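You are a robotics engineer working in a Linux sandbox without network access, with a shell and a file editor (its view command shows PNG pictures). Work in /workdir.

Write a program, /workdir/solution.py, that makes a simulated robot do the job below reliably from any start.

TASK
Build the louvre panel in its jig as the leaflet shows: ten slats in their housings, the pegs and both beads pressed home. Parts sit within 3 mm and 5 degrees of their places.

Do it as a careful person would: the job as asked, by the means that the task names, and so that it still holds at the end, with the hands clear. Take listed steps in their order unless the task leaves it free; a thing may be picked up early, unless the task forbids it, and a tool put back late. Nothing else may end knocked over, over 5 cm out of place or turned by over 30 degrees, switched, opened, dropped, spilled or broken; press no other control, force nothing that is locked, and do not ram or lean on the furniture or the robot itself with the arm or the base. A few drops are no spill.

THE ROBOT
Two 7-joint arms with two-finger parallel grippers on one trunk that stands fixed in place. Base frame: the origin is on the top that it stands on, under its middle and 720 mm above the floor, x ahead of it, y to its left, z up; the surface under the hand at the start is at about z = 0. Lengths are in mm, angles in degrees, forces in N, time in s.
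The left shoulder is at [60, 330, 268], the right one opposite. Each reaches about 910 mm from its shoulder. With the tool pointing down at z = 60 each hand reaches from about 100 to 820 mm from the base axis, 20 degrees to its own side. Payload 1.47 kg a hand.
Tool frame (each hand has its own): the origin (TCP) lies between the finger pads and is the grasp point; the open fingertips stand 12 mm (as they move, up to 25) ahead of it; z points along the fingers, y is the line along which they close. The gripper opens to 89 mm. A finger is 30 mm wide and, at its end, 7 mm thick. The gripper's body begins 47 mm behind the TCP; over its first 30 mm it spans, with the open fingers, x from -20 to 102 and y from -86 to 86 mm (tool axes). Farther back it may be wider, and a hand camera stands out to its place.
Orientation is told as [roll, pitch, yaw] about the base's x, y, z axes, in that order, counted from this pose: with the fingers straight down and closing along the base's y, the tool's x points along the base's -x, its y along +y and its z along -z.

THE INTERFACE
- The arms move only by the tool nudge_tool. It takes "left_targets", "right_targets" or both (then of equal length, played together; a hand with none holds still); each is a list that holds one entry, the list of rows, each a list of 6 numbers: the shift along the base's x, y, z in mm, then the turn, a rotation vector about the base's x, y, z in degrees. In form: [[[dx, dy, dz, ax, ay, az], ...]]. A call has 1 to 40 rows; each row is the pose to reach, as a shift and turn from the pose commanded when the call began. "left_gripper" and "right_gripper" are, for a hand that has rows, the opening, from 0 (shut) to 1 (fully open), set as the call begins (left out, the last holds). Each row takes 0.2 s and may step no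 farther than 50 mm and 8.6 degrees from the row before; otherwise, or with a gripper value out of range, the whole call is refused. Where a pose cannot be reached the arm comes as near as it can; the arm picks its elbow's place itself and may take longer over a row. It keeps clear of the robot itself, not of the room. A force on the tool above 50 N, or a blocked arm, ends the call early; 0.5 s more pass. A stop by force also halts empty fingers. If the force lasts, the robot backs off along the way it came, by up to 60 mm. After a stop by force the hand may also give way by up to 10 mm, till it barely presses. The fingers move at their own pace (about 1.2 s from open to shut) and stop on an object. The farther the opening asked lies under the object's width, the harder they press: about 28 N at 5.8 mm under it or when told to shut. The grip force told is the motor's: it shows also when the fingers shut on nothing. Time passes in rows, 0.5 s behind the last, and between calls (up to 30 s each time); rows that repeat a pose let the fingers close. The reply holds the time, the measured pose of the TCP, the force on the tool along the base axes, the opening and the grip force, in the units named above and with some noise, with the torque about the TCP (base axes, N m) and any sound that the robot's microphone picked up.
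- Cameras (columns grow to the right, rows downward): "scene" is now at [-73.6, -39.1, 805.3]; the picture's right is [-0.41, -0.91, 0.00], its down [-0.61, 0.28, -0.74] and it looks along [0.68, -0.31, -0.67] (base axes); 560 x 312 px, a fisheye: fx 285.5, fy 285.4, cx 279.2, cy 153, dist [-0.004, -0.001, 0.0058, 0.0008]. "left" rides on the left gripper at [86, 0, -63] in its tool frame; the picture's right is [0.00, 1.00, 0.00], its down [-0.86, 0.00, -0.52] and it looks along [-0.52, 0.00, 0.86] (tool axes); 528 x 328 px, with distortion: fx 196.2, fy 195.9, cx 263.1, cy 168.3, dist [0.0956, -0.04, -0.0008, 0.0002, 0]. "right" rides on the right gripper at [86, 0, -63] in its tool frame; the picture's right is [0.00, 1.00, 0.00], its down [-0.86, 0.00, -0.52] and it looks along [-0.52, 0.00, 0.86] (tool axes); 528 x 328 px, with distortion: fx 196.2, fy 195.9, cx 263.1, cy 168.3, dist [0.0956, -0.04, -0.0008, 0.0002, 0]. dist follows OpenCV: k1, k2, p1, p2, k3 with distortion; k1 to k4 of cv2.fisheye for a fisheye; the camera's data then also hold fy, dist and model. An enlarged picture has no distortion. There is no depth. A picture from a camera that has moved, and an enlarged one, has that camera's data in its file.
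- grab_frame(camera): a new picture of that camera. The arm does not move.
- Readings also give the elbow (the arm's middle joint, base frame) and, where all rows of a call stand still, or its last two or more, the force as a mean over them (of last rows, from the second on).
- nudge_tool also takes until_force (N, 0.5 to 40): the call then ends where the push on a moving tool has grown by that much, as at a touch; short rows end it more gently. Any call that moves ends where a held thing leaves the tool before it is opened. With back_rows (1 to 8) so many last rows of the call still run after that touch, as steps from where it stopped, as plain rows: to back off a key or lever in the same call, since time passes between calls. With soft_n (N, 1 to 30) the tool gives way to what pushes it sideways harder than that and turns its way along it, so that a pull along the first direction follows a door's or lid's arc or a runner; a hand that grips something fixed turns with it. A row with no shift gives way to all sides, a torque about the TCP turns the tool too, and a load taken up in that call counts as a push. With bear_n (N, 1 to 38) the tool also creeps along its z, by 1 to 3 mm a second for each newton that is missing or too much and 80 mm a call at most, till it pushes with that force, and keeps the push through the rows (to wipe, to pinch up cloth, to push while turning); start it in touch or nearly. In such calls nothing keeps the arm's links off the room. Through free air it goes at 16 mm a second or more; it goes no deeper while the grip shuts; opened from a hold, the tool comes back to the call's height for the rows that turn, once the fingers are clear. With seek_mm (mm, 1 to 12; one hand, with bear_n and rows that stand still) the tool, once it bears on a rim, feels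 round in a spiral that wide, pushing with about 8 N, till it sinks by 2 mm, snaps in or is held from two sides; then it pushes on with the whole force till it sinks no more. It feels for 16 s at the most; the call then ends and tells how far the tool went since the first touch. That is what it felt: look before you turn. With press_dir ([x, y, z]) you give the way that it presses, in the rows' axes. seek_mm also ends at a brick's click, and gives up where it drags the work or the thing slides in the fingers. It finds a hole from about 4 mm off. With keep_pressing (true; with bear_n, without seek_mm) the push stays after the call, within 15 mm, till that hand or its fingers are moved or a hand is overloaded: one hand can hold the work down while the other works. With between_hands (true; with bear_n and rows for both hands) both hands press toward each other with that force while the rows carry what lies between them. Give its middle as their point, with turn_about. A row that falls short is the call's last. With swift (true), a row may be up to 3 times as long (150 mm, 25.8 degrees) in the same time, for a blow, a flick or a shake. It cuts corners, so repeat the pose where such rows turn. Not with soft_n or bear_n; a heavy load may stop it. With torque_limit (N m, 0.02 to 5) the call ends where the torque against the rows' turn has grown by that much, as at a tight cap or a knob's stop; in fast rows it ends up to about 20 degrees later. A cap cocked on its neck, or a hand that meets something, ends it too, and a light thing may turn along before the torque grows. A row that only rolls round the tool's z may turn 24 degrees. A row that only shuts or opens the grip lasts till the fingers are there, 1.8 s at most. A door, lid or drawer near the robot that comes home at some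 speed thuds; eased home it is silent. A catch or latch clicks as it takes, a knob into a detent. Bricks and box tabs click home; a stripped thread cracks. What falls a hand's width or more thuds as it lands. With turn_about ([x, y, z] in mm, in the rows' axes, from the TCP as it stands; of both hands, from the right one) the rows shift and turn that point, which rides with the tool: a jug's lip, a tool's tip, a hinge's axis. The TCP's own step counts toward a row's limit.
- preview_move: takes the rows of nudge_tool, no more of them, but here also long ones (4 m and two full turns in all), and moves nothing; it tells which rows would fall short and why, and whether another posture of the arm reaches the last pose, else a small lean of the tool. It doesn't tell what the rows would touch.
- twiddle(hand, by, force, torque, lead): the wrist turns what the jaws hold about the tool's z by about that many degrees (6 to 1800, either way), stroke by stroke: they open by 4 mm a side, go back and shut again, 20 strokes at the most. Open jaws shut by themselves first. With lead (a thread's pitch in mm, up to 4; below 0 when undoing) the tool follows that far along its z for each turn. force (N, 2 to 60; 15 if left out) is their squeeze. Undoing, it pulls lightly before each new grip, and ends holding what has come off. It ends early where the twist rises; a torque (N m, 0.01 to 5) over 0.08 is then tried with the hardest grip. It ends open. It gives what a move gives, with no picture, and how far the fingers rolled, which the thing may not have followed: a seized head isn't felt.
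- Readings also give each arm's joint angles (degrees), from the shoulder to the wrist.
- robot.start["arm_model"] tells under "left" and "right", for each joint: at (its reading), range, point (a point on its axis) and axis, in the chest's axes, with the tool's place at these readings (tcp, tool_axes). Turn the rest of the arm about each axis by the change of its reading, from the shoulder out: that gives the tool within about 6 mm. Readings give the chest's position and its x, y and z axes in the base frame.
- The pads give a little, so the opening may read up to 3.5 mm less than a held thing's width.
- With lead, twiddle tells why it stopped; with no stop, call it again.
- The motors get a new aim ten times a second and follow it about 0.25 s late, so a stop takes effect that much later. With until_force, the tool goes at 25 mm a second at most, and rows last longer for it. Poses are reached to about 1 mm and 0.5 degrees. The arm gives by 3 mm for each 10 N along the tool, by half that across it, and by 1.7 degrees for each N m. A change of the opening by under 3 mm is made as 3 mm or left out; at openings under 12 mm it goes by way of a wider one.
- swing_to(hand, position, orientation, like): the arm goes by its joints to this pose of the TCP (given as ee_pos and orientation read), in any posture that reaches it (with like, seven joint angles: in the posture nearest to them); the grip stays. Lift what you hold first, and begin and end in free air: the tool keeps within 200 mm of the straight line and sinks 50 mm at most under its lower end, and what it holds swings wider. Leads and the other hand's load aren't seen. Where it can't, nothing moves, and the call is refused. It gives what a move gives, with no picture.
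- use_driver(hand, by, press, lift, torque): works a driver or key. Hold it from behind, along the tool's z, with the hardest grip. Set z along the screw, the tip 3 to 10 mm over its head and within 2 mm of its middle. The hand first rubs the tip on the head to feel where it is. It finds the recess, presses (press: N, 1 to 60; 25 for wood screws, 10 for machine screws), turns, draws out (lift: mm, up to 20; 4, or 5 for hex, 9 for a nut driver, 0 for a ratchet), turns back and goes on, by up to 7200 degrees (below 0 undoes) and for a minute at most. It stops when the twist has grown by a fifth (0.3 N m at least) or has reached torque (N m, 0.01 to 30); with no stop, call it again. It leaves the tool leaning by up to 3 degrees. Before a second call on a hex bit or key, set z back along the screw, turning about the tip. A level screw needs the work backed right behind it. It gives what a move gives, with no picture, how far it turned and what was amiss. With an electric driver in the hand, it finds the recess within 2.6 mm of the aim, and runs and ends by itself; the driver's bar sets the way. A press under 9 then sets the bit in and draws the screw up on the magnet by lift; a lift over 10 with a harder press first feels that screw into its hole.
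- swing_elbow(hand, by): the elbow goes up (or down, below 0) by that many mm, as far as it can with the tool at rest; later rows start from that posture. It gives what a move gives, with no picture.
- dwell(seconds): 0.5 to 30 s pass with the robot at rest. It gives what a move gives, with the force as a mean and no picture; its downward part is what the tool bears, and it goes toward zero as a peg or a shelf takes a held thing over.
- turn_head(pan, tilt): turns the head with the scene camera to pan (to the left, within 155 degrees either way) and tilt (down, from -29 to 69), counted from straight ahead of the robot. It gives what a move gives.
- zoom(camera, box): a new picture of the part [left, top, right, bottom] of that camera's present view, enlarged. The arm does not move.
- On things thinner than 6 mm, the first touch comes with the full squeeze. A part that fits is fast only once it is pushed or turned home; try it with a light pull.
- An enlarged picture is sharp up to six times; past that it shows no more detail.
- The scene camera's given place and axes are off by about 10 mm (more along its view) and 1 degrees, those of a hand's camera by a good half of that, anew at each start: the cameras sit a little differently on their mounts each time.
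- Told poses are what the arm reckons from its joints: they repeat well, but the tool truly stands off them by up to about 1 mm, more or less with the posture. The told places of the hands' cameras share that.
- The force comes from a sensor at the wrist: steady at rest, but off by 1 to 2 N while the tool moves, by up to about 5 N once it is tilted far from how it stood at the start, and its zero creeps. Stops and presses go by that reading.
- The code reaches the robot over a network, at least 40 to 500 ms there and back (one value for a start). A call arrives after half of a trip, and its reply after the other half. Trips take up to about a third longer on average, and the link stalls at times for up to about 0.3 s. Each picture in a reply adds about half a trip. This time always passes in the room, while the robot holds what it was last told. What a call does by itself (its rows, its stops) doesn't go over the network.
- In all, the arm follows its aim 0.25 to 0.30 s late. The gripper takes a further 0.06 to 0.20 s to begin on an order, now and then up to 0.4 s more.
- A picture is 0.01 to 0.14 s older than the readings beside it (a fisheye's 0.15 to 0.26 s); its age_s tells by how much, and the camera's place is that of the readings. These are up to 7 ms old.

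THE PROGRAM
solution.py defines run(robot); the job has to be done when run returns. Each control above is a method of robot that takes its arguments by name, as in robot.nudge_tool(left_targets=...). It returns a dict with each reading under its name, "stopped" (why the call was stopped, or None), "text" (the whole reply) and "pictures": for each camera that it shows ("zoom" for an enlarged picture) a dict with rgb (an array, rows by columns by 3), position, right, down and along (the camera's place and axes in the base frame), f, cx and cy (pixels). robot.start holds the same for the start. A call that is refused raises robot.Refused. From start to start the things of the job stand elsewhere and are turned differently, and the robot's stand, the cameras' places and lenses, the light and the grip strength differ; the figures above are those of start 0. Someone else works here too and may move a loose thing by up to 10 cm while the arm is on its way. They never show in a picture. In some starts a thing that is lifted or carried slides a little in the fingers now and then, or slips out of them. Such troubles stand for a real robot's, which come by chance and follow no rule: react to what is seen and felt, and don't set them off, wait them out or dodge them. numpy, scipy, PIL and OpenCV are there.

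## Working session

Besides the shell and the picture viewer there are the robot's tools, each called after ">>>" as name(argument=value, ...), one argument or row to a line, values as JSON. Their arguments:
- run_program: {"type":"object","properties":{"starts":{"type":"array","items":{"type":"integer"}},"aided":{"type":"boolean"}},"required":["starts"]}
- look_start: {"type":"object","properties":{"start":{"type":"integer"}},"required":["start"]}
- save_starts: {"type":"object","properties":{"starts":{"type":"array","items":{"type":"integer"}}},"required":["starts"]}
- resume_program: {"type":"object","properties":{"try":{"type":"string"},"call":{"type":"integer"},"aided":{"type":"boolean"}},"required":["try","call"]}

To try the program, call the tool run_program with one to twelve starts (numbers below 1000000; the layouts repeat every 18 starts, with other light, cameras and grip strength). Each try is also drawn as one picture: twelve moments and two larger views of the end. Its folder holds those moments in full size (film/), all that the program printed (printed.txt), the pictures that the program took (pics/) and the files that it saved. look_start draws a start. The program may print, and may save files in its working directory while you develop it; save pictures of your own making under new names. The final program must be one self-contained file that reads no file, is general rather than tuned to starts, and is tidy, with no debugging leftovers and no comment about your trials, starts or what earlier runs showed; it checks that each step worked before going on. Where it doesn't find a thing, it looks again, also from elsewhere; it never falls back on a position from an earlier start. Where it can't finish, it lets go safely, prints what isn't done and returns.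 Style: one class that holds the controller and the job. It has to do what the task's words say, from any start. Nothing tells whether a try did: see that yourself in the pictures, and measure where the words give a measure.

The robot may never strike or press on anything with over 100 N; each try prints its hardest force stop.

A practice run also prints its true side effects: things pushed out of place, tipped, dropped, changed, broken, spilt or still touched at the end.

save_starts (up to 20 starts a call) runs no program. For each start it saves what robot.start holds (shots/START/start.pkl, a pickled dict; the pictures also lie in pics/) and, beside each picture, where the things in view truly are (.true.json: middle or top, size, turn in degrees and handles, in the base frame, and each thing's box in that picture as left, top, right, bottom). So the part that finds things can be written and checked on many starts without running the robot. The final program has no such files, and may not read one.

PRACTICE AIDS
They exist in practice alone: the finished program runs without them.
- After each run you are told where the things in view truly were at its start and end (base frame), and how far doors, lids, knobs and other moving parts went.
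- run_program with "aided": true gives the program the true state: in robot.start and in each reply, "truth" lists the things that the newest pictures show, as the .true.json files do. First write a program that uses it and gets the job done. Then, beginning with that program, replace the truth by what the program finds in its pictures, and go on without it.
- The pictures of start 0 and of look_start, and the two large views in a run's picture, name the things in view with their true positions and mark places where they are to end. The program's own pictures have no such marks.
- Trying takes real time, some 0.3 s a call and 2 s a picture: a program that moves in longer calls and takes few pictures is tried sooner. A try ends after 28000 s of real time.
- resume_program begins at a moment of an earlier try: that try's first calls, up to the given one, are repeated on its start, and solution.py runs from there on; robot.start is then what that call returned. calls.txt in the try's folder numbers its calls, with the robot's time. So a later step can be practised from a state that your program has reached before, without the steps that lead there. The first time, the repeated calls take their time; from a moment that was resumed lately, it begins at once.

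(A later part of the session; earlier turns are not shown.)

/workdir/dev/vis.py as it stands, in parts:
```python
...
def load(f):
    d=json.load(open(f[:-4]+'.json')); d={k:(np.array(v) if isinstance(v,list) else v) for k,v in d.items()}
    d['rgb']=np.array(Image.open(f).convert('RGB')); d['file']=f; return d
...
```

```bash
cd /workdir; cat > /tmp/ev.py <<'E'
import pickle, numpy as np
R=pickle.load(open('/tmp/flips.pkl','rb'))
for form in sorted({r[2] for r in R}):
  for mode in (0,1):
    out=[]
    for b in ('ratio',0.1,0.2,0.3,0.4,0.5):
        good=n=0; bad=[]; margins=[]
        for run,call,f,tilt,rows in R:
            if f!=form: continue
            rs=[r for r in rows if r[0]==mode]
            if not any(r[3] for r in rs): continue
            m=np.mean([r[2] for r in rs])
            sc=[(r[1]/max(r[2],1e-6) if b=='ratio' else (r[1]-b*r[2])/m)-0.2*r[4] for r in rs]
            k=int(np.argmax(sc)); n+=1
            good+=rs[k][3]
            if not rs[k][3]: bad.append((run[:3]+run[9:],call))
            so=max(s for s,r in zip(sc,rs) if r[3]); sb=max([s for s,r in zip(sc,rs) if not r[3]] or [0])
            margins.append(so-sb)
        print(form,mode,b,good,n,np.round(np.percentile(margins,[5,20,50]),3),bad[:8])
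E
python3 /tmp/ev.py
```

```text
closing stile 0 ratio 11 14 [-0.163 -0.002  0.057] [('04969', 81), ('04969', 140), ('04969', 202)]
closing stile 0 0.1 12 14 [-0.057  0.121  0.176] [('04969', 81), ('04969', 140)]
closing stile 0 0.2 12 14 [-0.076  0.117  0.159] [('04969', 81), ('04969', 140)]
closing stile 0 0.3 12 14 [-0.095  0.108  0.141] [('04969', 81), ('04969', 140)]
closing stile 0 0.4 12 14 [-0.114  0.09   0.126] [('04969', 81), ('04969', 140)]
closing stile 0 0.5 12 14 [-0.133  0.048  0.11 ] [('04969', 81), ('04969', 140)]
closing stile 1 ratio 9 14 [-0.086 -0.067  0.056] [('04969', 45), ('04969', 81), ('04969', 140), ('04969', 202), ('04969', 270)]
closing stile 1 0.1 13 14 [0.007 0.07  0.159] [('04969', 140)]
closing stile 1 0.2 13 14 [0.018 0.059 0.143] [('04969', 140)]
closing stile 1 0.3 13 14 [0.001 0.043 0.128] [('04969', 140)]
closing stile 1 0.4 13 14 [-0.021  0.014  0.113] [('04969', 140)]
closing stile 1 0.5 9 14 [-0.043 -0.015  0.099] [('04969', 45), ('04969', 81), ('04969', 140), ('04969', 202), ('04969', 270)]
rail 0 ratio 76 76 [0.207 0.256 0.282] []
rail 0 0.1 76 76 [0.144 0.212 0.245] []
rail 0 0.2 76 76 [0.157 0.224 0.252] []
rail 0 0.3 76 76 [0.17  0.234 0.26 ] []
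rail 0 0.4 76 76 [0.183 0.243 0.267] []
rail 0 0.5 76 76 [0.196 0.25  0.274] []
rail 1 ratio 76 76 [0.172 0.25  0.275] []
rail 1 0.1 76 76 [0.135 0.21  0.251] []
rail 1 0.2 76 76 [0.148 0.222 0.256] []
rail 1 0.3 76 76 [0.162 0.23  0.26 ] []
rail 1 0.4 76 76 [0.175 0.24  0.264] []
rail 1 0.5 76 76 [0.172 0.248 0.266] []
```

```bash
cd /workdir; python3 - <<'E'
import pickle, numpy as np
R=pickle.load(open('/tmp/flips.pkl','rb'))
for run,call,f,tilt,rows in R:
    if f=='closing stile':
        print(run,call,round(tilt),' | '.join(f"{r[1]:.0f}/{r[2]:.0f} {'OK' if r[3] else ''}{'X' if r[4] else ''} e{r[5]:.0f}" for r in rows if r[0]==1))
E
grep -n "tell_apart" -B12 -A8 src/f_job.py | head -150
```

```text
030_start27 66 6 3713/5242 OK e1 | 2899/4587  e19 | 2414/3933  e1 | 3023/5704  e1
030_start33 44 0 3719/5402 OK e1 | 1970/3077  e1 | 2416/3941  e1 | 2162/4062  e1
038_start54 46 90 3504/4268 OK e2 | 1900/3144 OK e2 | 3468/5123  e5 | 2316/3044  e1
038_start54 127 0 2755/4197 OK e1 | 2103/4553  e3 | 1790/3106  e3 | 1754/5267  e3
045_start61 72 0 2836/4146 OK e2 | 2062/4599  e2 | 2060/3440  e2 | 2034/5345  e1
045_start66 51 0 3698/5438 OK e0 | 2155/3428  e1 | 2503/4238  e2 | 2246/4261  e0
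045_start66 80 7 3750/5264 OK e1 | 2169/4123  e1 | 2546/4141  e3 | 2485/5270  e1
049_start69 45 0 2953/4724 OK e1 | 2401/3512  e1 | 2408/4355  e2 | 2136/4275  e1
049_start69 81 0 2434/3475  e16 | 2939/4709 OK e1 | 2615/4593  e1 | 2488/4401  e18
049_start69 140 180 2819/4542 OK e2 | 2517/5161 X e1 | 2044/5828 X e4 | 2957/4076  e1
049_start69 202 0 3284/5458 OK e1 | 2358/3499  e1 | 2460/4343  e10 | 2483/4452  e2
049_start69 270 0 2937/4718 OK e0 | 2405/3506  e0 | 2624/4335  e15 | 2179/4275  e1
049_start77 71 0 3419/4333 OK e2 | 2220/4189  e12 | 2247/3352  e2 | 2691/5564  e3
049_start77 91 0 3355/4333 OK e2 | 2295/4315  e4 | 2374/3499  e2 | 2304/5323  e5
52-            results.append((self.agreement(group[:3], views, 3), self.mount['scene']))
53-        self.mount['scene'] = max(results, key=lambda result: result[0])[1]
54-        self.align(group[:3], views, (0,) * 6, (4, 3, 2, 1, 0.7), mount='scene')
55-        self.balance(views)
56-
57-    def take_stock(self):
58-        """Looks over the whole table, measures the loose parts and searches for those that aren't where expected."""
59-        places = (-20, 380, 0), (40, 250, 0), (-20, 40, 0), (40, -130, 0), (-20, -300, 0), (40, -430, 0)
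60-        views = [view for x, y, _ in apply(self.jig.pose, places) for view in self.look_down(x, y)]
61-        for part in self.loose():
62-            if part.pose is not None:
63-                self.align([part], views, LYING, (2, 1, 0.5))
64:                self.tell_apart(part, views)
65-                if self.agreement([part], views) < self.SEEN:
66-                    self.lose(part)
67-        hopeless = set()
68-        for part in self.loose():
69-            if part.pose is None and part.shape.name not in hopeless and not self.track_down(part, views):
70-                hopeless.add(part.shape.name)
71-
72-    def track_down(self, part, views):
--
77-        form = part.shape
78-        places = [pose for other, pose in SUPPLY if other is form]
79-        places += [frame(out * seat.way) @ seat.pose for seat in SEATS for out in {0, seat.shorts[0]}
80-                   if seat.shape is form and not self.filled(seat)]
81-        twins = [thing.pose for thing in self.known() if thing.shape is form]
82-        hints = [pose for pose in [part.last, *(self.jig.pose @ places)] if not among(form, pose, twins, 15, 30)]
83-        for _ in range(3):
84-            if self.search(part, views, self.jig.pose @ TABLE, hints, part.phantoms) < self.SEEN:
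85-                break
86-            seen, point = part.pose, part.pose[:3, 3]
87-            close = [view for yaw in (-75, 0, 75) for view in self.look_over(nearer(point), part, yaw)]
88-            score = self.refit(part, close, (3,) * 6, self.slid(part))
89:            self.tell_apart(part, close)
90-            trust = score - (0 if self.on_board(point) else 0.15)
91-            if trust > self.FOUND:
92-                return True
93-            part.phantoms.append(seen)
94-            if score > self.SEEN and trust > part.likeliest[0]:
95-                part.likeliest = trust, part.pose
96-        part.pose = None
97-        return False
--
398-            part.pose = self.jig.pose @ frame(min(height, seat.play - 1) * seat.way) @ seat.pose
399-        else:
400-            self.check_seat(part, seat, hand)
401-
402-    def check_seat(self, part, seat, hand):
403-        """Measures a part that should be in the seat."""
404-        views, axes = self.look_over(hand, part), frame(seat.pose[:3, 3], upright(seat.way))
405-        self.track_frame(views, part.pose[:3, 3])
406-        starts = self.jig.pose @ axes @ IN_SEAT @ inv(axes) @ seat.pose
407-        if self.refit(part, views, (1, 1, 4, 1, 1, 1), starts, self.jig.pose @ axes) < self.SEEN:
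408-            self.lose(part)
409-            raise RuntimeError(f'the {part.shape.name} is not in its place')
410:        self.tell_apart(part, views)
411-
412-    def press(self, part, seat, force):
413-        """Feels for the part's middle with shut fingers and presses on it if it has entered.
414-
415-        Returns the hand and the height at which that ended.
416-        """
417-        way = self.way_out(seat)
418-        top = apply(self.jig.pose, seat.pose[:3, 3]) + way * (21 if part.shape is PEG else part.shape.half[2])
```

```bash
cd /workdir; cat src/f_job.py
```

```text
    # Finding

    def put_jig(self, pose):
        for thing in [self.jig, *self.bench]:
            thing.pose = pose

    def set_up(self):
        """Finds the jig, learns from it how each camera sits on its hand, and takes stock of the parts."""
        self.parts = []
        self.put_jig(None)
        for hand in OTHER:
            self.unroll(hand)
            self.travel(hand, PARKS[hand], FULLY_OPEN)
        for x, y in product((500, 440, 560), (-130, 130, -330, 330)):
            views, found = self.look_down(x, y), Record(shape=LOADED_JIG, pose=None)
            if self.search(found, views, box((250, 750), (-700, 700), (14, 22))):
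                if self.align([found], views, (10, 10, 10, 1, 1, 3), (6, 4, 2, 1, 0.5)) > self.FOUND:
                    self.put_jig(frame(found.pose[:3, 3] * (1, 1, 0), turn_of(found.pose) * Z))
                    if all(self.calibrate(hand) for hand in sorted(OTHER, key=lambda hand: hand != views[0].camera)):
                        self.parts = [Record(shape=form, pose=self.jig.pose @ pose, seat=None, misses=0)
                                      for form, pose in SUPPLY]
                        self.take_stock()
                        self.calibrate_head()
                        return True
                    self.put_jig(None)
        raise RuntimeError('the jig was not found')

    def calibrate(self, hand):
        """Fits the hand camera's mount to views of the jig from several sides; returns whether that worked."""
        views = []
        for x, height, yaw in ((-40, 150, 80), (0, 190, 0), (-40, 150, -80), (-40, 260, 0)):
            views += self.look_at(hand, apply(self.jig.pose, x * X), height, yaw)
        self.mount[hand] = np.eye(4)
        group = [self.jig, Record(shape=HINGE_STILE, pose=self.jig.pose @ HINGE_SEAT)]
        score = self.align(group, views, (20, 20, 0.01, 0.01, 0.01, 3), (10, 6, 4, 2, 1, 0.5, 0.5), mount=hand)
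        self.put_jig(self.jig.pose)
        if score > self.FOUND:
            self.balance(views)
        return score > self.FOUND

    def calibrate_head(self):
        """Turns the head to the jig and fits its camera's mount to what it shows."""
        for hand in OTHER:
            self.park(hand)
        x, y, z = self.jig.pose[:3, 3] - self.overview['position']
        self.call('turn_head', pan=np.degrees(np.arctan2(y, x)), tilt=np.degrees(np.arctan2(-z, np.hypot(x, y))))
        self.overview = self.call('grab_frame', camera='scene')['pictures']['scene']
        views, group, results = self.see_from_head(self.jig.pose[:3, 3]), [self.jig, *self.parts], []
        for x, y in product(range(-42, 43, 6), repeat=2):
            self.mount['scene'] = frame((x, y, 0))
            results.append((self.agreement(group[:3], views, 3), self.mount['scene']))
        self.mount['scene'] = max(results, key=lambda result: result[0])[1]
        self.align(group[:3], views, (0,) * 6, (4, 3, 2, 1, 0.7), mount='scene')
        self.balance(views)

    def take_stock(self):
        """Looks over the whole table, measures the loose parts and searches for those that aren't where expected."""
        places = (-20, 380, 0), (40, 250, 0), (-20, 40, 0), (40, -130, 0), (-20, -300, 0), (40, -430, 0)
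        views = [view for x, y, _ in apply(self.jig.pose, places) for view in self.look_down(x, y)]
        for part in self.loose():
            if part.pose is not None:
                self.align([part], views, LYING, (2, 1, 0.5))
                self.tell_apart(part, views)
                if self.agreement([part], views) < self.SEEN:
                    self.lose(part)
        hopeless = set()
        for part in self.loose():
            if part.pose is None and part.shape.name not in hopeless and not self.track_down(part, views):
                hopeless.add(part.shape.name)

    def track_down(self, part, views):
        """Searches the views for a lost part and looks closely at what turns up; returns whether it is found.

        Off the board it has to show more clearly, as strips of the table look like parts.
        """
        form = part.shape
        places = [pose for other, pose in SUPPLY if other is form]
        places += [frame(out * seat.way) @ seat.pose for seat in SEATS for out in {0, seat.shorts[0]}
                   if seat.shape is form and not self.filled(seat)]
        twins = [thing.pose for thing in self.known() if thing.shape is form]
        hints = [pose for pose in [part.last, *(self.jig.pose @ places)] if not among(form, pose, twins, 15, 30)]
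        for _ in range(3):
            if self.search(part, views, self.jig.pose @ TABLE, hints, part.phantoms) < self.SEEN:
                break
            seen, point = part.pose, part.pose[:3, 3]
            close = [view for yaw in (-75, 0, 75) for view in self.look_over(nearer(point), part, yaw)]
            score = self.refit(part, close, (3,) * 6, self.slid(part))
            self.tell_apart(part, close)
            trust = score - (0 if self.on_board(point) else 0.15)
            if trust > self.FOUND:
                return True
            part.phantoms.append(seen)
            if score > self.SEEN and trust > part.likeliest[0]:
                part.likeliest = trust, part.pose
        part.pose = None
        return False

    def find(self, part):
        """Looks for a lost part: round its last place, then over the whole table, then closely from place to place.

        If it shows clearly nowhere, it is taken to be the likeliest thing that turned up.
        """
        part.sought = True
        grid = apply(self.jig.pose, [(x, y, 20) for y in range(-450, 451, 180) for x in (-90, 110)])
        last = part.last[:3, 3] * (1, 1, 0) + 20 * Z
        for point in [last, None, *grid[np.argsort(norm(grid - last, axis=1))]]:
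            if point is None:
                self.take_stock()
            else:
                height = 130 + part.shape.half.max() / 2
                views = [view for yaw in (-80, 0, 80) for view in self.look_at(nearer(point), point, height, yaw)]
                self.track_down(part, views)
            if part.pose is not None:
                return
        part.pose = part.likeliest[1]
        if part.pose is None:
            print(f'A {part.shape.name} is nowhere to be seen.')

    def find_frame(self):
        """Looks from the head whether the board has been pushed, with all that lies on it."""
        def fit(shift):
            for thing, pose in zip(things, poses):
                thing.pose = frame((*shift, 0)) @ pose
            return self.agreement(things[:5], views, 3) - 0.04 * any(shift)

        for hand in OTHER:
            self.park(hand)
        views, things = self.see_from_head(self.jig.pose[:3, 3]), self.known(*self.bench)
        poses = [thing.pose for thing in things]
        best = max(product(range(-48, 49, 6), repeat=2), key=fit)
        fit(best)
        if any(best):
            self.align(things, views, (4, 4, 0, 0, 0, 2), (4, 3, 2, 1))
            self.put_jig(self.jig.pose)

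    def track_frame(self, views, point):
        """Fits the jig with what is built into it to the views."""
        group = [self.jig] + [part for part in self.parts if part.seat]
        score = self.align(group, views, (2, 2, 0.01, 0.01, 0.01, 0.4), (2, 1, 0.5), frame(point))
        self.put_jig(self.jig.pose)
        return score

    def track_load(self):
        """Measures how the held part sits in the fingers; returns the views of that hand.

        A hand sees a bar edge on, so whether that has swung or sunk is judged from the head.
        """
        part, hand, form = self.hold.part, self.hold.hand, self.hold.part.shape
        views, above = self.see(hand, *self.closely(part)), [] if form is PEG else self.see_from_head(part.pose[:3, 3])
        pads, before, borne_out = self.tool(hand) @ frame(18 * Z), part.pose, self.agreement([part], above)
        spread = (2, 1, 1.5, 2, 4, 0.3) if form is PEG else (2, 0.3, 1.5, 0.3, 4, 0.3)
        score = self.refit(part, views + above, spread, pads @ IN_FINGERS @ inv(pads) @ before, pads)
        if above:
            if self.agreement([part], above) < borne_out + 0.08 or same(form, part.pose, before, 3, 2.5):
                part.pose = before
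            score = self.align([part], views, (1.5 if form is SLAT else 0.2, 0.3, 0, 0.3, 0, 0.3), (1.5, 0.7), pads)
        self.hold.pose = inv(part.pose) @ self.tool(hand)
        if score < (self.GLIMPSED if form is PEG else self.SEEN):
            raise RuntimeError(f'the {form.name} does not sit in the fingers as it should')
        return views

    def closely(self, part):
        """The points of a part that call for an enlarged picture."""
        return [part.pose[:3, 3]] if part.shape is PEG else []

    def look_over(self, hand, part, yaw=0):
        """Views from just so high that they show the whole part."""
        return self.look_at(hand, part.pose[:3, 3], 80 + part.shape.half.max() / 2, yaw, self.closely(part))

    def slid(self, part):
        """Poses that a lying part may have slid to while it still looks much the same."""
        return SIDEWAYS @ part.pose if part.shape is PEG else part.pose @ LENGTHWISE

    # Handling

    def close_on(self, hold):
        """Shuts the fingers and checks that they have the part, and that it hasn't snapped into the frame."""
        self.move(hold.hand, opening=0)
        if self.snapped or self.width(hold.hand) < 2 or hold.exact and abs(self.width(hold.hand) - hold.width) > 3:
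            self.move(hold.hand, opening=hold.opening)
            self.move(hold.hand, backed(self.aim[hold.hand], 50), step=10)
            return False
        return True

    def pick(self, hold):
        """Takes a lying part, unless close views show that it needs another plan; after a miss it reaches deeper."""
        hand, part, planned, views = hold.hand, hold.part, hold.part.pose, []
        self.latest = part
        for distance in (110, 45):
            self.travel(hand, backed(part.pose @ hold.pose, distance), hold.opening)
            newest = self.see(hand, *self.closely(part))
            views += newest
            if part.shape.half[0] < 120:
                self.refit(part, views, LYING, self.slid(part))
            else:
                axes = along(apply(part.pose, [[0 * X, X]]))[0]
                self.refit(part, views, (0.2, 3, 0.2, 0.3, 0.1, 2), self.slid(part), axes)
            if self.agreement([part], newest) < self.SEEN:
                self.lose(part)
                raise RuntimeError(f'the {part.shape.name} is not where it was')
            if not same(part.shape, part.pose, planned, 8, 10):
                return
        goal, world = part.pose @ hold.pose, solid(self.known(part))
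        self.move(hand, backed(goal, 35), step=10)
        deeper = 2 * (gap(goal @ gripper(hold.width), world) < 2) + min(3 * part.misses, 6)
        if self.move(hand, backed(goal, -deeper), step=2.5, until_force=4):
            if (inv(goal) @ self.tool(hand))[2, 3] < min(-3, 6 - hold.depth):
                self.snags.append(goal)
                self.lose(part)
                raise RuntimeError(f'the fingers met something above the {part.shape.name}')
            self.move(hand, backed(self.aim[hand], 0.7))
        part.misses = 0 if self.close_on(hold) else part.misses + 1
        if part.misses:
            self.lose(part)
            raise RuntimeError(f'the fingers missed the {part.shape.name}')
        self.snags, self.shoves = [], 0
        self.hold = Record(**{**vars(hold), 'pose': hold.pose @ frame((inv(goal) @ self.tool(hand))[2, 3] * Z)})
        edgeways = part.shape is SLAT and abs(part.pose[2, 2]) > 0.5
        self.shift(hand, 50 * (part.pose[:3, 2] * np.sign(part.pose[2, 2]) if edgeways else Z), step=9)
        if hold.exact and part.shape is not SLAT:
            self.track_load()

    def hand_over(self, taker):
        """Passes the held part to the other hand."""
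        giver, part, hand = self.hold, self.hold.part, taker.hand
        pose, world = self.way_to_meet(giver, taker)[1], solid(self.known(part))
        boxes = np.concatenate([part.shape.boxes, swept(giver.pose, giver.width, [0]),
                                swept(taker.pose, taker.opening, (0, 100))])
        while gap(pose @ boxes, world) < 18:
            pose = frame(10 * Z) @ pose
        self.travel(giver.hand, pose @ giver.pose)
        self.track_load()
        if self.way_to_meet(giver, taker)[0] == np.inf:
            return
        self.travel(hand, backed(part.pose @ taker.pose, 100), taker.opening)
        self.move(hand, backed(part.pose @ taker.pose, 40), step=10)
        views, tool = self.see(hand, *self.closely(part)), self.tool(hand)
        score = self.refit(part, views, (2, 2, 2, 1, 1, 1), tool @ SIDEWAYS @ inv(tool) @ part.pose)
        goal = part.pose @ taker.pose
        self.move(hand, backed(goal, 40))
        reached = score > self.SEEN and not self.move(hand, goal, step=2.5, until_force=4)
        if not (reached and self.close_on(taker)):
            self.move(hand, backed(goal, 100), step=15)
            self.park(hand)
            raise RuntimeError(f'the {hand} hand could not take the {part.shape.name} over')
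        self.hold = taker
        self.move(giver.hand, opening=giver.width + 14)
        self.move(giver.hand, backed(self.aim[giver.hand], 100), step=12)
        self.park(giver.hand)
        self.track_load()

    def release(self, opening, way):
        """Lets go of the held part and draws the hand back."""
        hand, self.hold = self.hold.hand, None
        self.move(hand, opening=opening)
        self.shift(hand, 55 * way, step=10)

    def lay_down(self):
        """Puts the held part on the nearest free spot of the board."""
        hold, form, world = self.hold, self.hold.part.shape, solid(self.known(self.hold.part))
        boxes = np.concatenate([form.boxes, hold.pose @ gripper(hold.width + 14)])
        shut = any(part.seat and part.shape is SLAT for part in self.parts)
        options = []
        for x, y, yaw in product(range(-120, 181, 20), range(-420, 421, 30), (90, 180, 270)):
            pose = self.jig.pose @ frame((x, y, 0)) @ pointing(0 * Z, yaw) @ frame(turn=-turn_of(hold.pose))
            pose = frame((18 - extent(pose @ boxes)[0, 2]) * Z) @ pose
            over = not self.on_board(extent(pose @ form.boxes))
            cost = 80 * over + 50 * (shut and abs(x) < 130 and abs(y) < 220) + norm((pose - hold.part.pose)[:3, 3]) / 50
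            room = gap(pose @ boxes, np.delete(world, np.nonzero(world[:, 2, 3] < 10), 0))
            options.append((cost + strain(hold.hand, pose @ hold.pose) - 4 * room, pose @ hold.pose))
        self.travel(hold.hand, frame(45 * Z) @ min(options, key=lambda option: option[0])[1])
        self.set_down()

    def set_down(self):
        """Lowers the held part till it rests and lets go."""
        hold = self.hold
        self.shift(hold.hand, -(extent(solid([hold.part]))[0, 2] + 5) * Z, step=2.5, until_force=3)
< truncated lines 279-286 >
...3]) / 20
                      - sum(gap(frame(share * way) @ boxes, walls) for share in (0.2, 1)))
        tools = [(hand, backed(pointing(middle, yaw), tip_reach(0))) for hand in OTHER for yaw in range(0, 360, 30)]
        hand, tool = min(tools, key=lambda option: strain(*option) - gap(option[1] @ gripper(0), walls))
        self.travel(hand, backed(tool, 45), 0)
        if self.move(hand, tool, step=2, until_force=3):
            self.shift(hand, -2.5 * Z)
            self.shift(hand, ways[variant % 5], step=3, until_force=12)
        self.shift(hand, 60 * Z, step=15)

    def pry(self, part, variant):
        """Pushes a trapped bar along its length with shut fingers and, where it jams, lifts that end out sideways."""
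        world, pushes, options = solid(self.known(part)), [], []
        for end, far in (ends_of(part), ends_of(part)[::-1]):
            way = unit((far - end) * (1, 1, 0))
            pushes.append((5 * sum(self.on_board(far + distance * way) for distance in range(15, 151, 5)), end, way))
        run, end, way = sorted(pushes, key=lambda push: -push[0])[variant % 2]
        ahead, across = np.degrees(np.arctan2(way[1], way[0])), np.cross(Z, way)
        for yaw, lean, aside, sink in product(range(0, 360, 90), (-15, 0, 15), range(-12, 13, 4), (-4, -1, 2)):
            tip = end - 20 * way + aside * across - sink * Z
            tool = backed(pointing(tip, ahead + yaw, lean * across), tip_reach(0))
            room = gap(np.concatenate([swept(tool, 0), frame(40 * way) @ tool @ gripper(0)]), world)
            options += [(strain(hand, tool) + cramp(room + 2) + abs(aside) / 4 - sink, hand, tool) for hand in OTHER]
        cost, hand, tool = min(options, key=lambda option: option[0])
        if cost == np.inf:
            return
        self.travel(hand, backed(tool, 45), 0)
        if self.move(hand, tool, step=2, until_force=3):
            self.shift(hand, Z)
        if self.shift(hand, (run + 10) * way, step=3, until_force=5):
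            self.shift(hand, 36 * Z, step=1.5, bear_n=6, press_dir=way.tolist())
            pushed = frame((self.tool(hand) - tool)[:3, 3] * (1, 1, 0)) @ part.pose
            far = pushed[:3, 3] + part.shape.half[0] * way
            swings = [[frame(far, side * angle * Z) @ frame(-far) for angle in range(2, 23, 2)] for side in SIDES]
            swing = max(swings, key=lambda turns: gap(frame(14 * Z) @ turns[-1] @ pushed @ part.shape.boxes, world))
            self.move(hand, *(swing @ self.aim[hand]), until_force=6)
            self.shift(hand, -18 * Z, step=2, until_force=4)
        self.shift(hand, -12 * way, step=3, until_force=6)
        self.shift(hand, 60 * Z, step=15)

    def over(self, seat, distance):
        """The tool's pose that has the held part so far out of the seat."""
        return self.jig.pose @ frame(distance * seat.way) @ seat.pose @ self.hold.pose

    def way_out(self, seat):
        return self.jig.pose[:3, :3] @ seat.way

    def height(self, part, seat):
        """How far the part is from the end of its way into the seat."""
        return (part.pose - self.jig.pose @ seat.pose)[:3, 3] @ self.way_out(seat)

    def entered(self, part, seat):
        """Whether both ends of the part are in line with the seat and far enough in."""
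        home = Record(shape=seat.shape, pose=self.jig.pose @ seat.pose)
        aside = min(norm(np.cross(ends_of(part)[::order] - ends_of(home), self.way_out(seat)), axis=1).max()
                    for order in SIDES)
        return self.height(part, seat) < seat.play and aside < 4 and same(part.shape, part.pose, home.pose, 50, 15)

    def spiral_in(self, seat, short):
        """Lowers the held part and, where it meets a rim, feels round for the way in.

        A peg that finds the rail's hole out of line draws the rail over the stile's hole.
        """
        part, hand = self.hold.part, self.hold.hand
        self.move(hand, self.over(seat, seat.hover))
        self.move(hand, self.over(seat, short - 2), step=2, until_force=5)
        if self.height(part, seat) > short + 2.5:
            self.move(hand, rest=10, bear_n=10, seek_mm=seat.seek, press_dir=(-self.way_out(seat)).tolist())
            height = self.height(part, seat)
            aside = norm((self.over(seat, height) - self.tool(hand))[:3, 3])
            if height < short + 4 and not seat.snap:
                self.move(hand, self.over(seat, short + 0.5), step=1, until_force=4)
            elif part.shape is PEG and height < seat.play and aside > 2:
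                self.shift(hand, 5 * Z)
                self.move(hand, self.over(seat, height + 5), step=1, until_force=10)
                self.move(hand, self.over(seat, short - 2), step=2, until_force=5)

    def sidle_in(self, seat, short):
        """Lowers a part that just fits between the stiles, stepping away from whichever end catches."""
        part, hand, aside = self.hold.part, self.hold.hand, frame(self.jig.pose[:3, :3] @ seat.aside)
        for _ in range(8):
            self.move(hand, aside @ self.over(seat, seat.hover), step=7, rest=2)
            idle = np.array(self.reading[hand + '_torque'])
            self.move(hand, aside @ self.over(seat, short - 2), step=2, until_force=5)
            if self.height(part, seat) < seat.play:
                if seat.aside.any():
                    self.move(hand, self.over(seat, self.height(part, seat) + 0.5), step=0.7, until_force=4)
                return
            self.shift(hand, -1.2 * self.way_out(seat), rest=3, until_force=10)
            twist = (self.reading[hand + '_torque'] - idle) @ self.jig.pose[:3, 1]
            self.hold.pose = frame(0.8 * np.sign(twist) * X) @ self.hold.pose

    def insert(self, seat):
        """Lines the held part up over its seat, feels it in and lets go."""
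        hold, part, hand = self.hold, self.hold.part, self.hold.hand
        hold.pose = self.way_to_seat(hold, seat, solid(self.known(part)), part.shape.alike)[1] @ hold.pose
        self.travel(hand, self.over(seat, seat.hover + 20))
        for distance in (seat.hover + 20, seat.hover):
            self.move(hand, self.over(seat, distance), step=7)
            if self.track_frame(self.track_load(), self.over(seat, 0)[:3, 3]) < self.SEEN:
                raise RuntimeError('the frame is not where it was')
            cost, _, short = self.way_to_seat(hold, seat, solid(self.known(part)), FLIPS[:1])
            if cost == np.inf:
                return
        self.snapped = self.balked = False
        (self.spiral_in if seat.seek else self.sidle_in)(seat, short)
        height = self.height(part, seat)
        if height > max(seat.play, short + 2.5) and not self.snapped:
            self.shift(hand, (seat.hover + 20 - height) * self.way_out(seat), step=7)
            raise RuntimeError('it does not go in')
        self.release(seat.opening, self.way_out(seat))
        if seat.snap:
            part.pose = self.jig.pose @ frame(min(height, seat.play - 1) * seat.way) @ seat.pose
        else:
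            self.check_seat(part, seat, hand)

    def check_seat(self, part, seat, hand):
        """Measures a part that should be in the seat."""
        views, axes = self.look_over(hand, part), frame(seat.pose[:3, 3], upright(seat.way))
        self.track_frame(views, part.pose[:3, 3])
        starts = self.jig.pose @ axes @ IN_SEAT @ inv(axes) @ seat.pose
        if self.refit(part, views, (1, 1, 4, 1, 1, 1), starts, self.jig.pose @ axes) < self.SEEN:
            self.lose(part)
            raise RuntimeError(f'the {part.shape.name} is not in its place')
        self.tell_apart(part, views)

    def press(self, part, seat, force):
        """Feels for the part's middle with shut fingers and presses on it if it has entered.

        Returns the hand and the height at which that ended.
        """
        way = self.way_out(seat)
        top = apply(self.jig.pose, seat.pose[:3, 3]) + way * (21 if part.shape is PEG else part.shape.half[2])
        tools = [(hand, backed(pointing(top, yaw, upright(way)), tip_reach(0))) for hand in OTHER
                 for yaw in ((0, 180) if part.shape is SLAT else (90, 180, 270))]
        hand, tool = min(tools, key=lambda option: strain(*option) + norm(self.aim[option[0]][:3, 3] - top) / 100)
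        self.travel(hand, backed(tool, seat.play + 35), 0)
        self.move(hand, backed(tool, seat.play + 12), step=10)
        touched = self.move(hand, backed(tool, -4), step=2, until_force=3)
        if touched and (self.tool(hand) - tool)[:3, 3] @ way < (3.5 if part.shape is BEAD else seat.play):
            self.move(hand, rest=20, bear_n=force, soft_n=2)
            self.move(hand, rest=5, bear_n=4, soft_n=2)
        height = (self.tool(hand) - tool)[:3, 3] @ way
        self.shift(hand, 75 * way, step=15)
        return hand, height

    def drive_home(self, part, seat):
        """Finishes a part that has entered its seat."""
        if seat.snap:
            height = self.press(part, seat, seat.snap)[1]
            if not (self.snapped or part.shape is PEG and -3 < height < 1):
                self.balked = True
                self.lose(part)
                raise RuntimeError('it did not snap in')
            if height > 2.5:
                raise RuntimeError('it is not home')
        elif self.height(part, seat) > 2:
            self.check_seat(part, seat, self.press(part, seat, 6)[0])
            if not self.entered(part, seat) or self.height(part, seat) > 2:
                raise RuntimeError('it is not home')
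        part.pose, part.seat, self.snapped = self.jig.pose @ seat.pose, seat, False

    # The job

    def advance(self, seat):
        """Takes the next step towards filling the seat."""
        if self.hold:
            holds = self.hold.exact and self.hold.part.shape is seat.shape and self.plan(self.hold.part, seat)
            if not holds:
                return self.lay_down()
            return self.hand_over(holds[1]) if len(holds) > 1 else self.insert(seat)
        if self.snapped and self.latest.shape is seat.shape:
            return self.drive_home(self.latest, seat)
        for part in self.loose(seat.shape) + self.loose():
            if part.pose is None and not part.sought:
                return self.find(part)
        parts = [part for part in self.loose(seat.shape) if part.pose is not None]
        for part in parts:
            if self.entered(part, seat) and not self.balked:
                return self.drive_home(part, seat)
        home = self.jig.pose @ seat.pose
        way_in = np.concatenate([frame(out * self.way_out(seat)) @ home @ seat.shape.boxes for out in (0, 25, 50)])
        parts = [part for part in self.loose() if gap(solid([part]), way_in) < 3] or parts
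        parts.sort(key=lambda part: norm((part.pose - home)[:3, 3]) - 20 * part.pose[2, 3])
        for part in parts:
            if part.shape is PEG:
                part.pose = along(apply(part.pose, [[0 * X, X + 1e-3 * Y]]))[0]
            holds = part.shape is seat.shape and self.plan(part, seat)
            if holds:
                return self.pick(holds[0])
        return self.make_room(parts, seat.shape)

    def make_room(self, parts, form):
        """Where none of the parts can be built in as it lies: moves one of them, or else what lies next to them."""
        beside = [part for part in self.loose() if part.shape is not form and gap(solid([part]), solid(parts)) < 20]
        chains = [chain for part in parts for chain in self.ways_to_pick(part, pinches(part.shape, part.pose))]
        chains = chains or [chain for part in beside for chain in self.ways_to_pick(part, part.shape.grips)]
        if chains:
            return self.pick(min(chains, key=lambda chain: chain[0])[1][0])
        if parts:
            shove = self.drag if parts[0].shape is PEG or self.shoves % 2 else self.pry
            variant, self.shoves, self.snags = self.shoves // 2, self.shoves + 1, []
            shove(parts[0], variant)
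        for part in self.loose(form):
            part.sought = False
        for part in parts:
            self.lose(part)
        raise RuntimeError(f'no {form.name} can be taken')

    def fill(self, seat):
        """Works on the seat till it is filled or too much has gone wrong; returns whether it is filled."""
        setbacks = 0
        for _ in range(80):
            if self.filled(seat) or setbacks == 17:
                break
            try:
                self.advance(seat)
            except self.troubles as trouble:
                print(f'{seat.name}: {trouble}')
                setbacks += 1
                if setbacks % 3 == 0:
                    with suppress(*self.troubles):
                        if self.hold:
                            self.lay_down()
                        self.find_frame()
                        self.take_stock()
        return self.filled(seat)

    def inspect(self, seats):
        """Looks the seats over once more; a part that isn't seen at home there counts as loose again."""
        points = apply(self.jig.pose, [(0, -110, 30), (0, 110, 30)])
        views = [view for point in points for view in self.look_at(nearer(self.jig.pose[:3, 3]), point, 190)]
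        self.track_frame(views, self.jig.pose[:3, 3])
        for part in [part for part in self.parts for seat in seats if part.seat is seat and not seat.snap]:
            home, seat = part.pose, part.seat
            if self.align([part], views, (1,) * 6, (1.5, 0.7)) > self.SEEN and same(part.shape, part.pose, home, 2, 4):
                part.pose = home
            else:
                part.pose, part.seat = home, None
                with suppress(RuntimeError):
                    self.check_seat(part, seat, nearer(home[:3, 3]))

    def complete(self, seats):
        """Fills the seats in their order and checks them; returns whether they all hold their parts."""
        if not all(self.fill(seat) for seat in seats):
            return False
        if not seats[-1].snap:
            self.inspect(seats)
        return all(self.fill(seat) for seat in seats)

    def attempt(self, stage, *arguments):
        """Runs a stage of the job, again if it is cut short; returns whether it is done."""
        for _ in range(3):
            try:
                return stage(*arguments)
            except self.troubles as trouble:
                print(f'Cut short: {trouble}')
        return False

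    def build(self):
        if self.attempt(self.set_up):
            all(self.attempt(self.complete, seats) for seats in (SEATS[:4], SEATS[4:18], SEATS[18:]))
        for let_go in (self.lay_down, self.set_down):
            with suppress(*self.troubles):
                if self.hold:
                    let_go()
        for hand in OTHER:
            with suppress(*self.troubles):
                self.park(hand)
        missing = [seat.name for seat in SEATS if not self.filled(seat)]
        print('Not done: ' + ', '.join(missing) if missing else 'The panel is built.')


def run(robot):
    Louvre(robot).build()
```

```bash
cd /workdir; cat dev/r1.py; python3 dev/r1.py 049_start69 140 2>&1 | tail
```

```text
from h import *
run=sys.argv[1]; D=dumps(run); ims=[]
for c in map(int,sys.argv[2:]):
    d=next(d for d in D if d['call']==c and d['name']=='refit'); L,p,vs=restore(run,d); p.pose=d['pose']
    L.refit(p,vs,(3,)*6,L.slid(p)); base=p.pose
    print(c,[ (t['centre'],t['yaw'],t['tilt']) for t in d['truth'] if 'closing' in t['name']],len(vs))
    for i,f in enumerate(FLIPS):
        p.pose=base@f; s=L.align([p],vs,(0.5,)*6,(1.5,.7)); print('  ',i,'%.3f'%s,six(p.pose),[round(L.agreement([p],[v]),2) for v in vs],'gap %.1f'%gap(solid([p]),solid(L.known(p))))
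    p.pose=base
    if c==int(sys.argv[2]):
        for v in vs: ims+= [overlay(L,v,[p],1.1,25)]
        for v in vs: ims+= [v.image.clip(0,255).astype(np.uint8)[::1,::1]]
sheet(ims,'/workdir/pics/v1.png',1500)
Traceback (most recent call last):
  File "/workdir/dev/r1.py", line 2, in <module>
    run=sys.argv[1]; D=dumps(run); ims=[]
                       ~~~~~^^^^^
  File "/workdir/dev/h.py", line 44, in dumps
    with open(run+'/dump.pkl','rb') as f:
         ~~~~^^^^^^^^^^^^^^^^^^^^^^
FileNotFoundError: [Errno 2] No such file or directory: '049_start69/dump.pkl'
```

```bash
cd /workdir; python3 dev/r1.py runs/049_start69 140 2>&1 | tail | cut -c1-220; grep -n "STILE" src/a_geometry.py | head; grep -n "def shape" -A32 src/a_geometry.py
```

```text
140 [([557.0, -107.0, 36.0], 90.0, 180)] 3
   0 0.618 [ 558.16 -107.05   36.07 -127.15 -126.64    0.16] [np.float64(0.55), np.float64(0.56), np.float64(0.76)] gap 0.3
   1 0.488 [ 557.92 -106.96   36.02    0.77    0.9    89.82] [np.float64(0.45), np.float64(0.39), np.float64(0.58)] gap -7.9
   2 0.363 [ 557.82 -106.21   36.23   -0.39    0.53  -90.25] [np.float64(0.36), np.float64(0.29), np.float64(0.47)] gap -7.0
   3 0.731 [ 557.96 -106.72   36.07  126.68 -127.14   -1.19] [np.float64(0.69), np.float64(0.68), np.float64(0.77)] gap 0.6
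271:HINGE_STILE, STILE = stile('hinge stile', -1), stile('closing stile', 1)
290:JIG, LOADED_JIG = jig(HINGE_STILE, HINGE_SEAT)
311:SEATS = ([seat('hinge stile', HINGE_STILE, (-82, 0, 32), 90 * Z, 40, (0, 4), 52, 7, seek=3),
312:          seat('closing stile', STILE, (82, 0, 32), 90 * Z, 20, (0, 4), 52, 7, seek=3)] +
321:SUPPLY = ([(HINGE_STILE, HINGE_SEAT), (STILE, frame((163, 0, 32), 90 * Z))] +
206:def shape(name, blocks, edges=None, colour=wooden, alike=(0 * Z,), leads=None, grips=()):
207-    """A thing's boxes, edges and colour, the turns that leave it looking the same, its leads and its grips."""
208-    edges = [edge for ranges in blocks for edge in block(*ranges)] if edges is None else edges
209-    return Record(name=name, boxes=np.array([box(*ranges) for ranges in blocks]), edges=np.reshape(edges, (-1, 4, 3)),
210-                  half=np.abs(blocks).max((0, 2)), colour=colour, alike=np.array([frame(turn=turn) for turn in alike]),
211-                  leads=leads, grips=grips)
212-
213-
214-def leads(starts, across, up, faces=(0, 90, 180, 270), yaws=(0, 180), rolls=(-32, -16, 0, 16, 32, 45)):
215-    """The poses in which an upper long edge of a bar runs along x from the origin."""
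216-    poses = []
217-    for start, face, yaw, roll, side in product(starts, faces, yaws, rolls, SIDES):
218-        lying = frame(turn=yaw * Z) @ frame(turn=face * X)
219-        corners = apply(lying, [(0, -across, up[0]), (0, across, up[1])])
220-        corner = -start, np.sort(corners[:, 1])[max(side, 0)], corners[:, 2].max()
221-        poses.append(frame(turn=roll * X) @ frame(np.negative(corner)) @ lying)
222-    return np.array(poses)
223-
224-
225-def lapped(name, length, shoulder, width, lap, holes, marks=(), alike=(0 * Z,)):
226-    """A frame member whose ends are halved; lap is the side, up or down, that is cut away."""
227-    outline = [(-length, -17), (length, -17), (length, 0), (shoulder, 0), (shoulder, 17), (-shoulder, 17),
228-               (-shoulder, 0), (-length, 0)]
229-    edges = prism(outline, -width, width, (X, lap * Z, Y)) + list(marks)
230-    for side in SIDES:
231-        edges += hole((side * holes, 0, 0), 4.1, lap * Z) + hole((side * holes, 0, -17 * lap), 4.1, -lap * Z)
232-    blocks = [((-length, length), (-width, width), (0, -17 * lap)),
233-              ((-shoulder, shoulder), (-width, width), (0, 17 * lap))]
234-    return shape(name, blocks, edges, wooden, alike,
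235-                 leads((length, shoulder), width, (-17, 17), yaws=(0, 180)[len(alike) - 1:]),
236-                 bar_grips(width, (-17, 17), (19.5, 12), length / 5))
237-
238-
```

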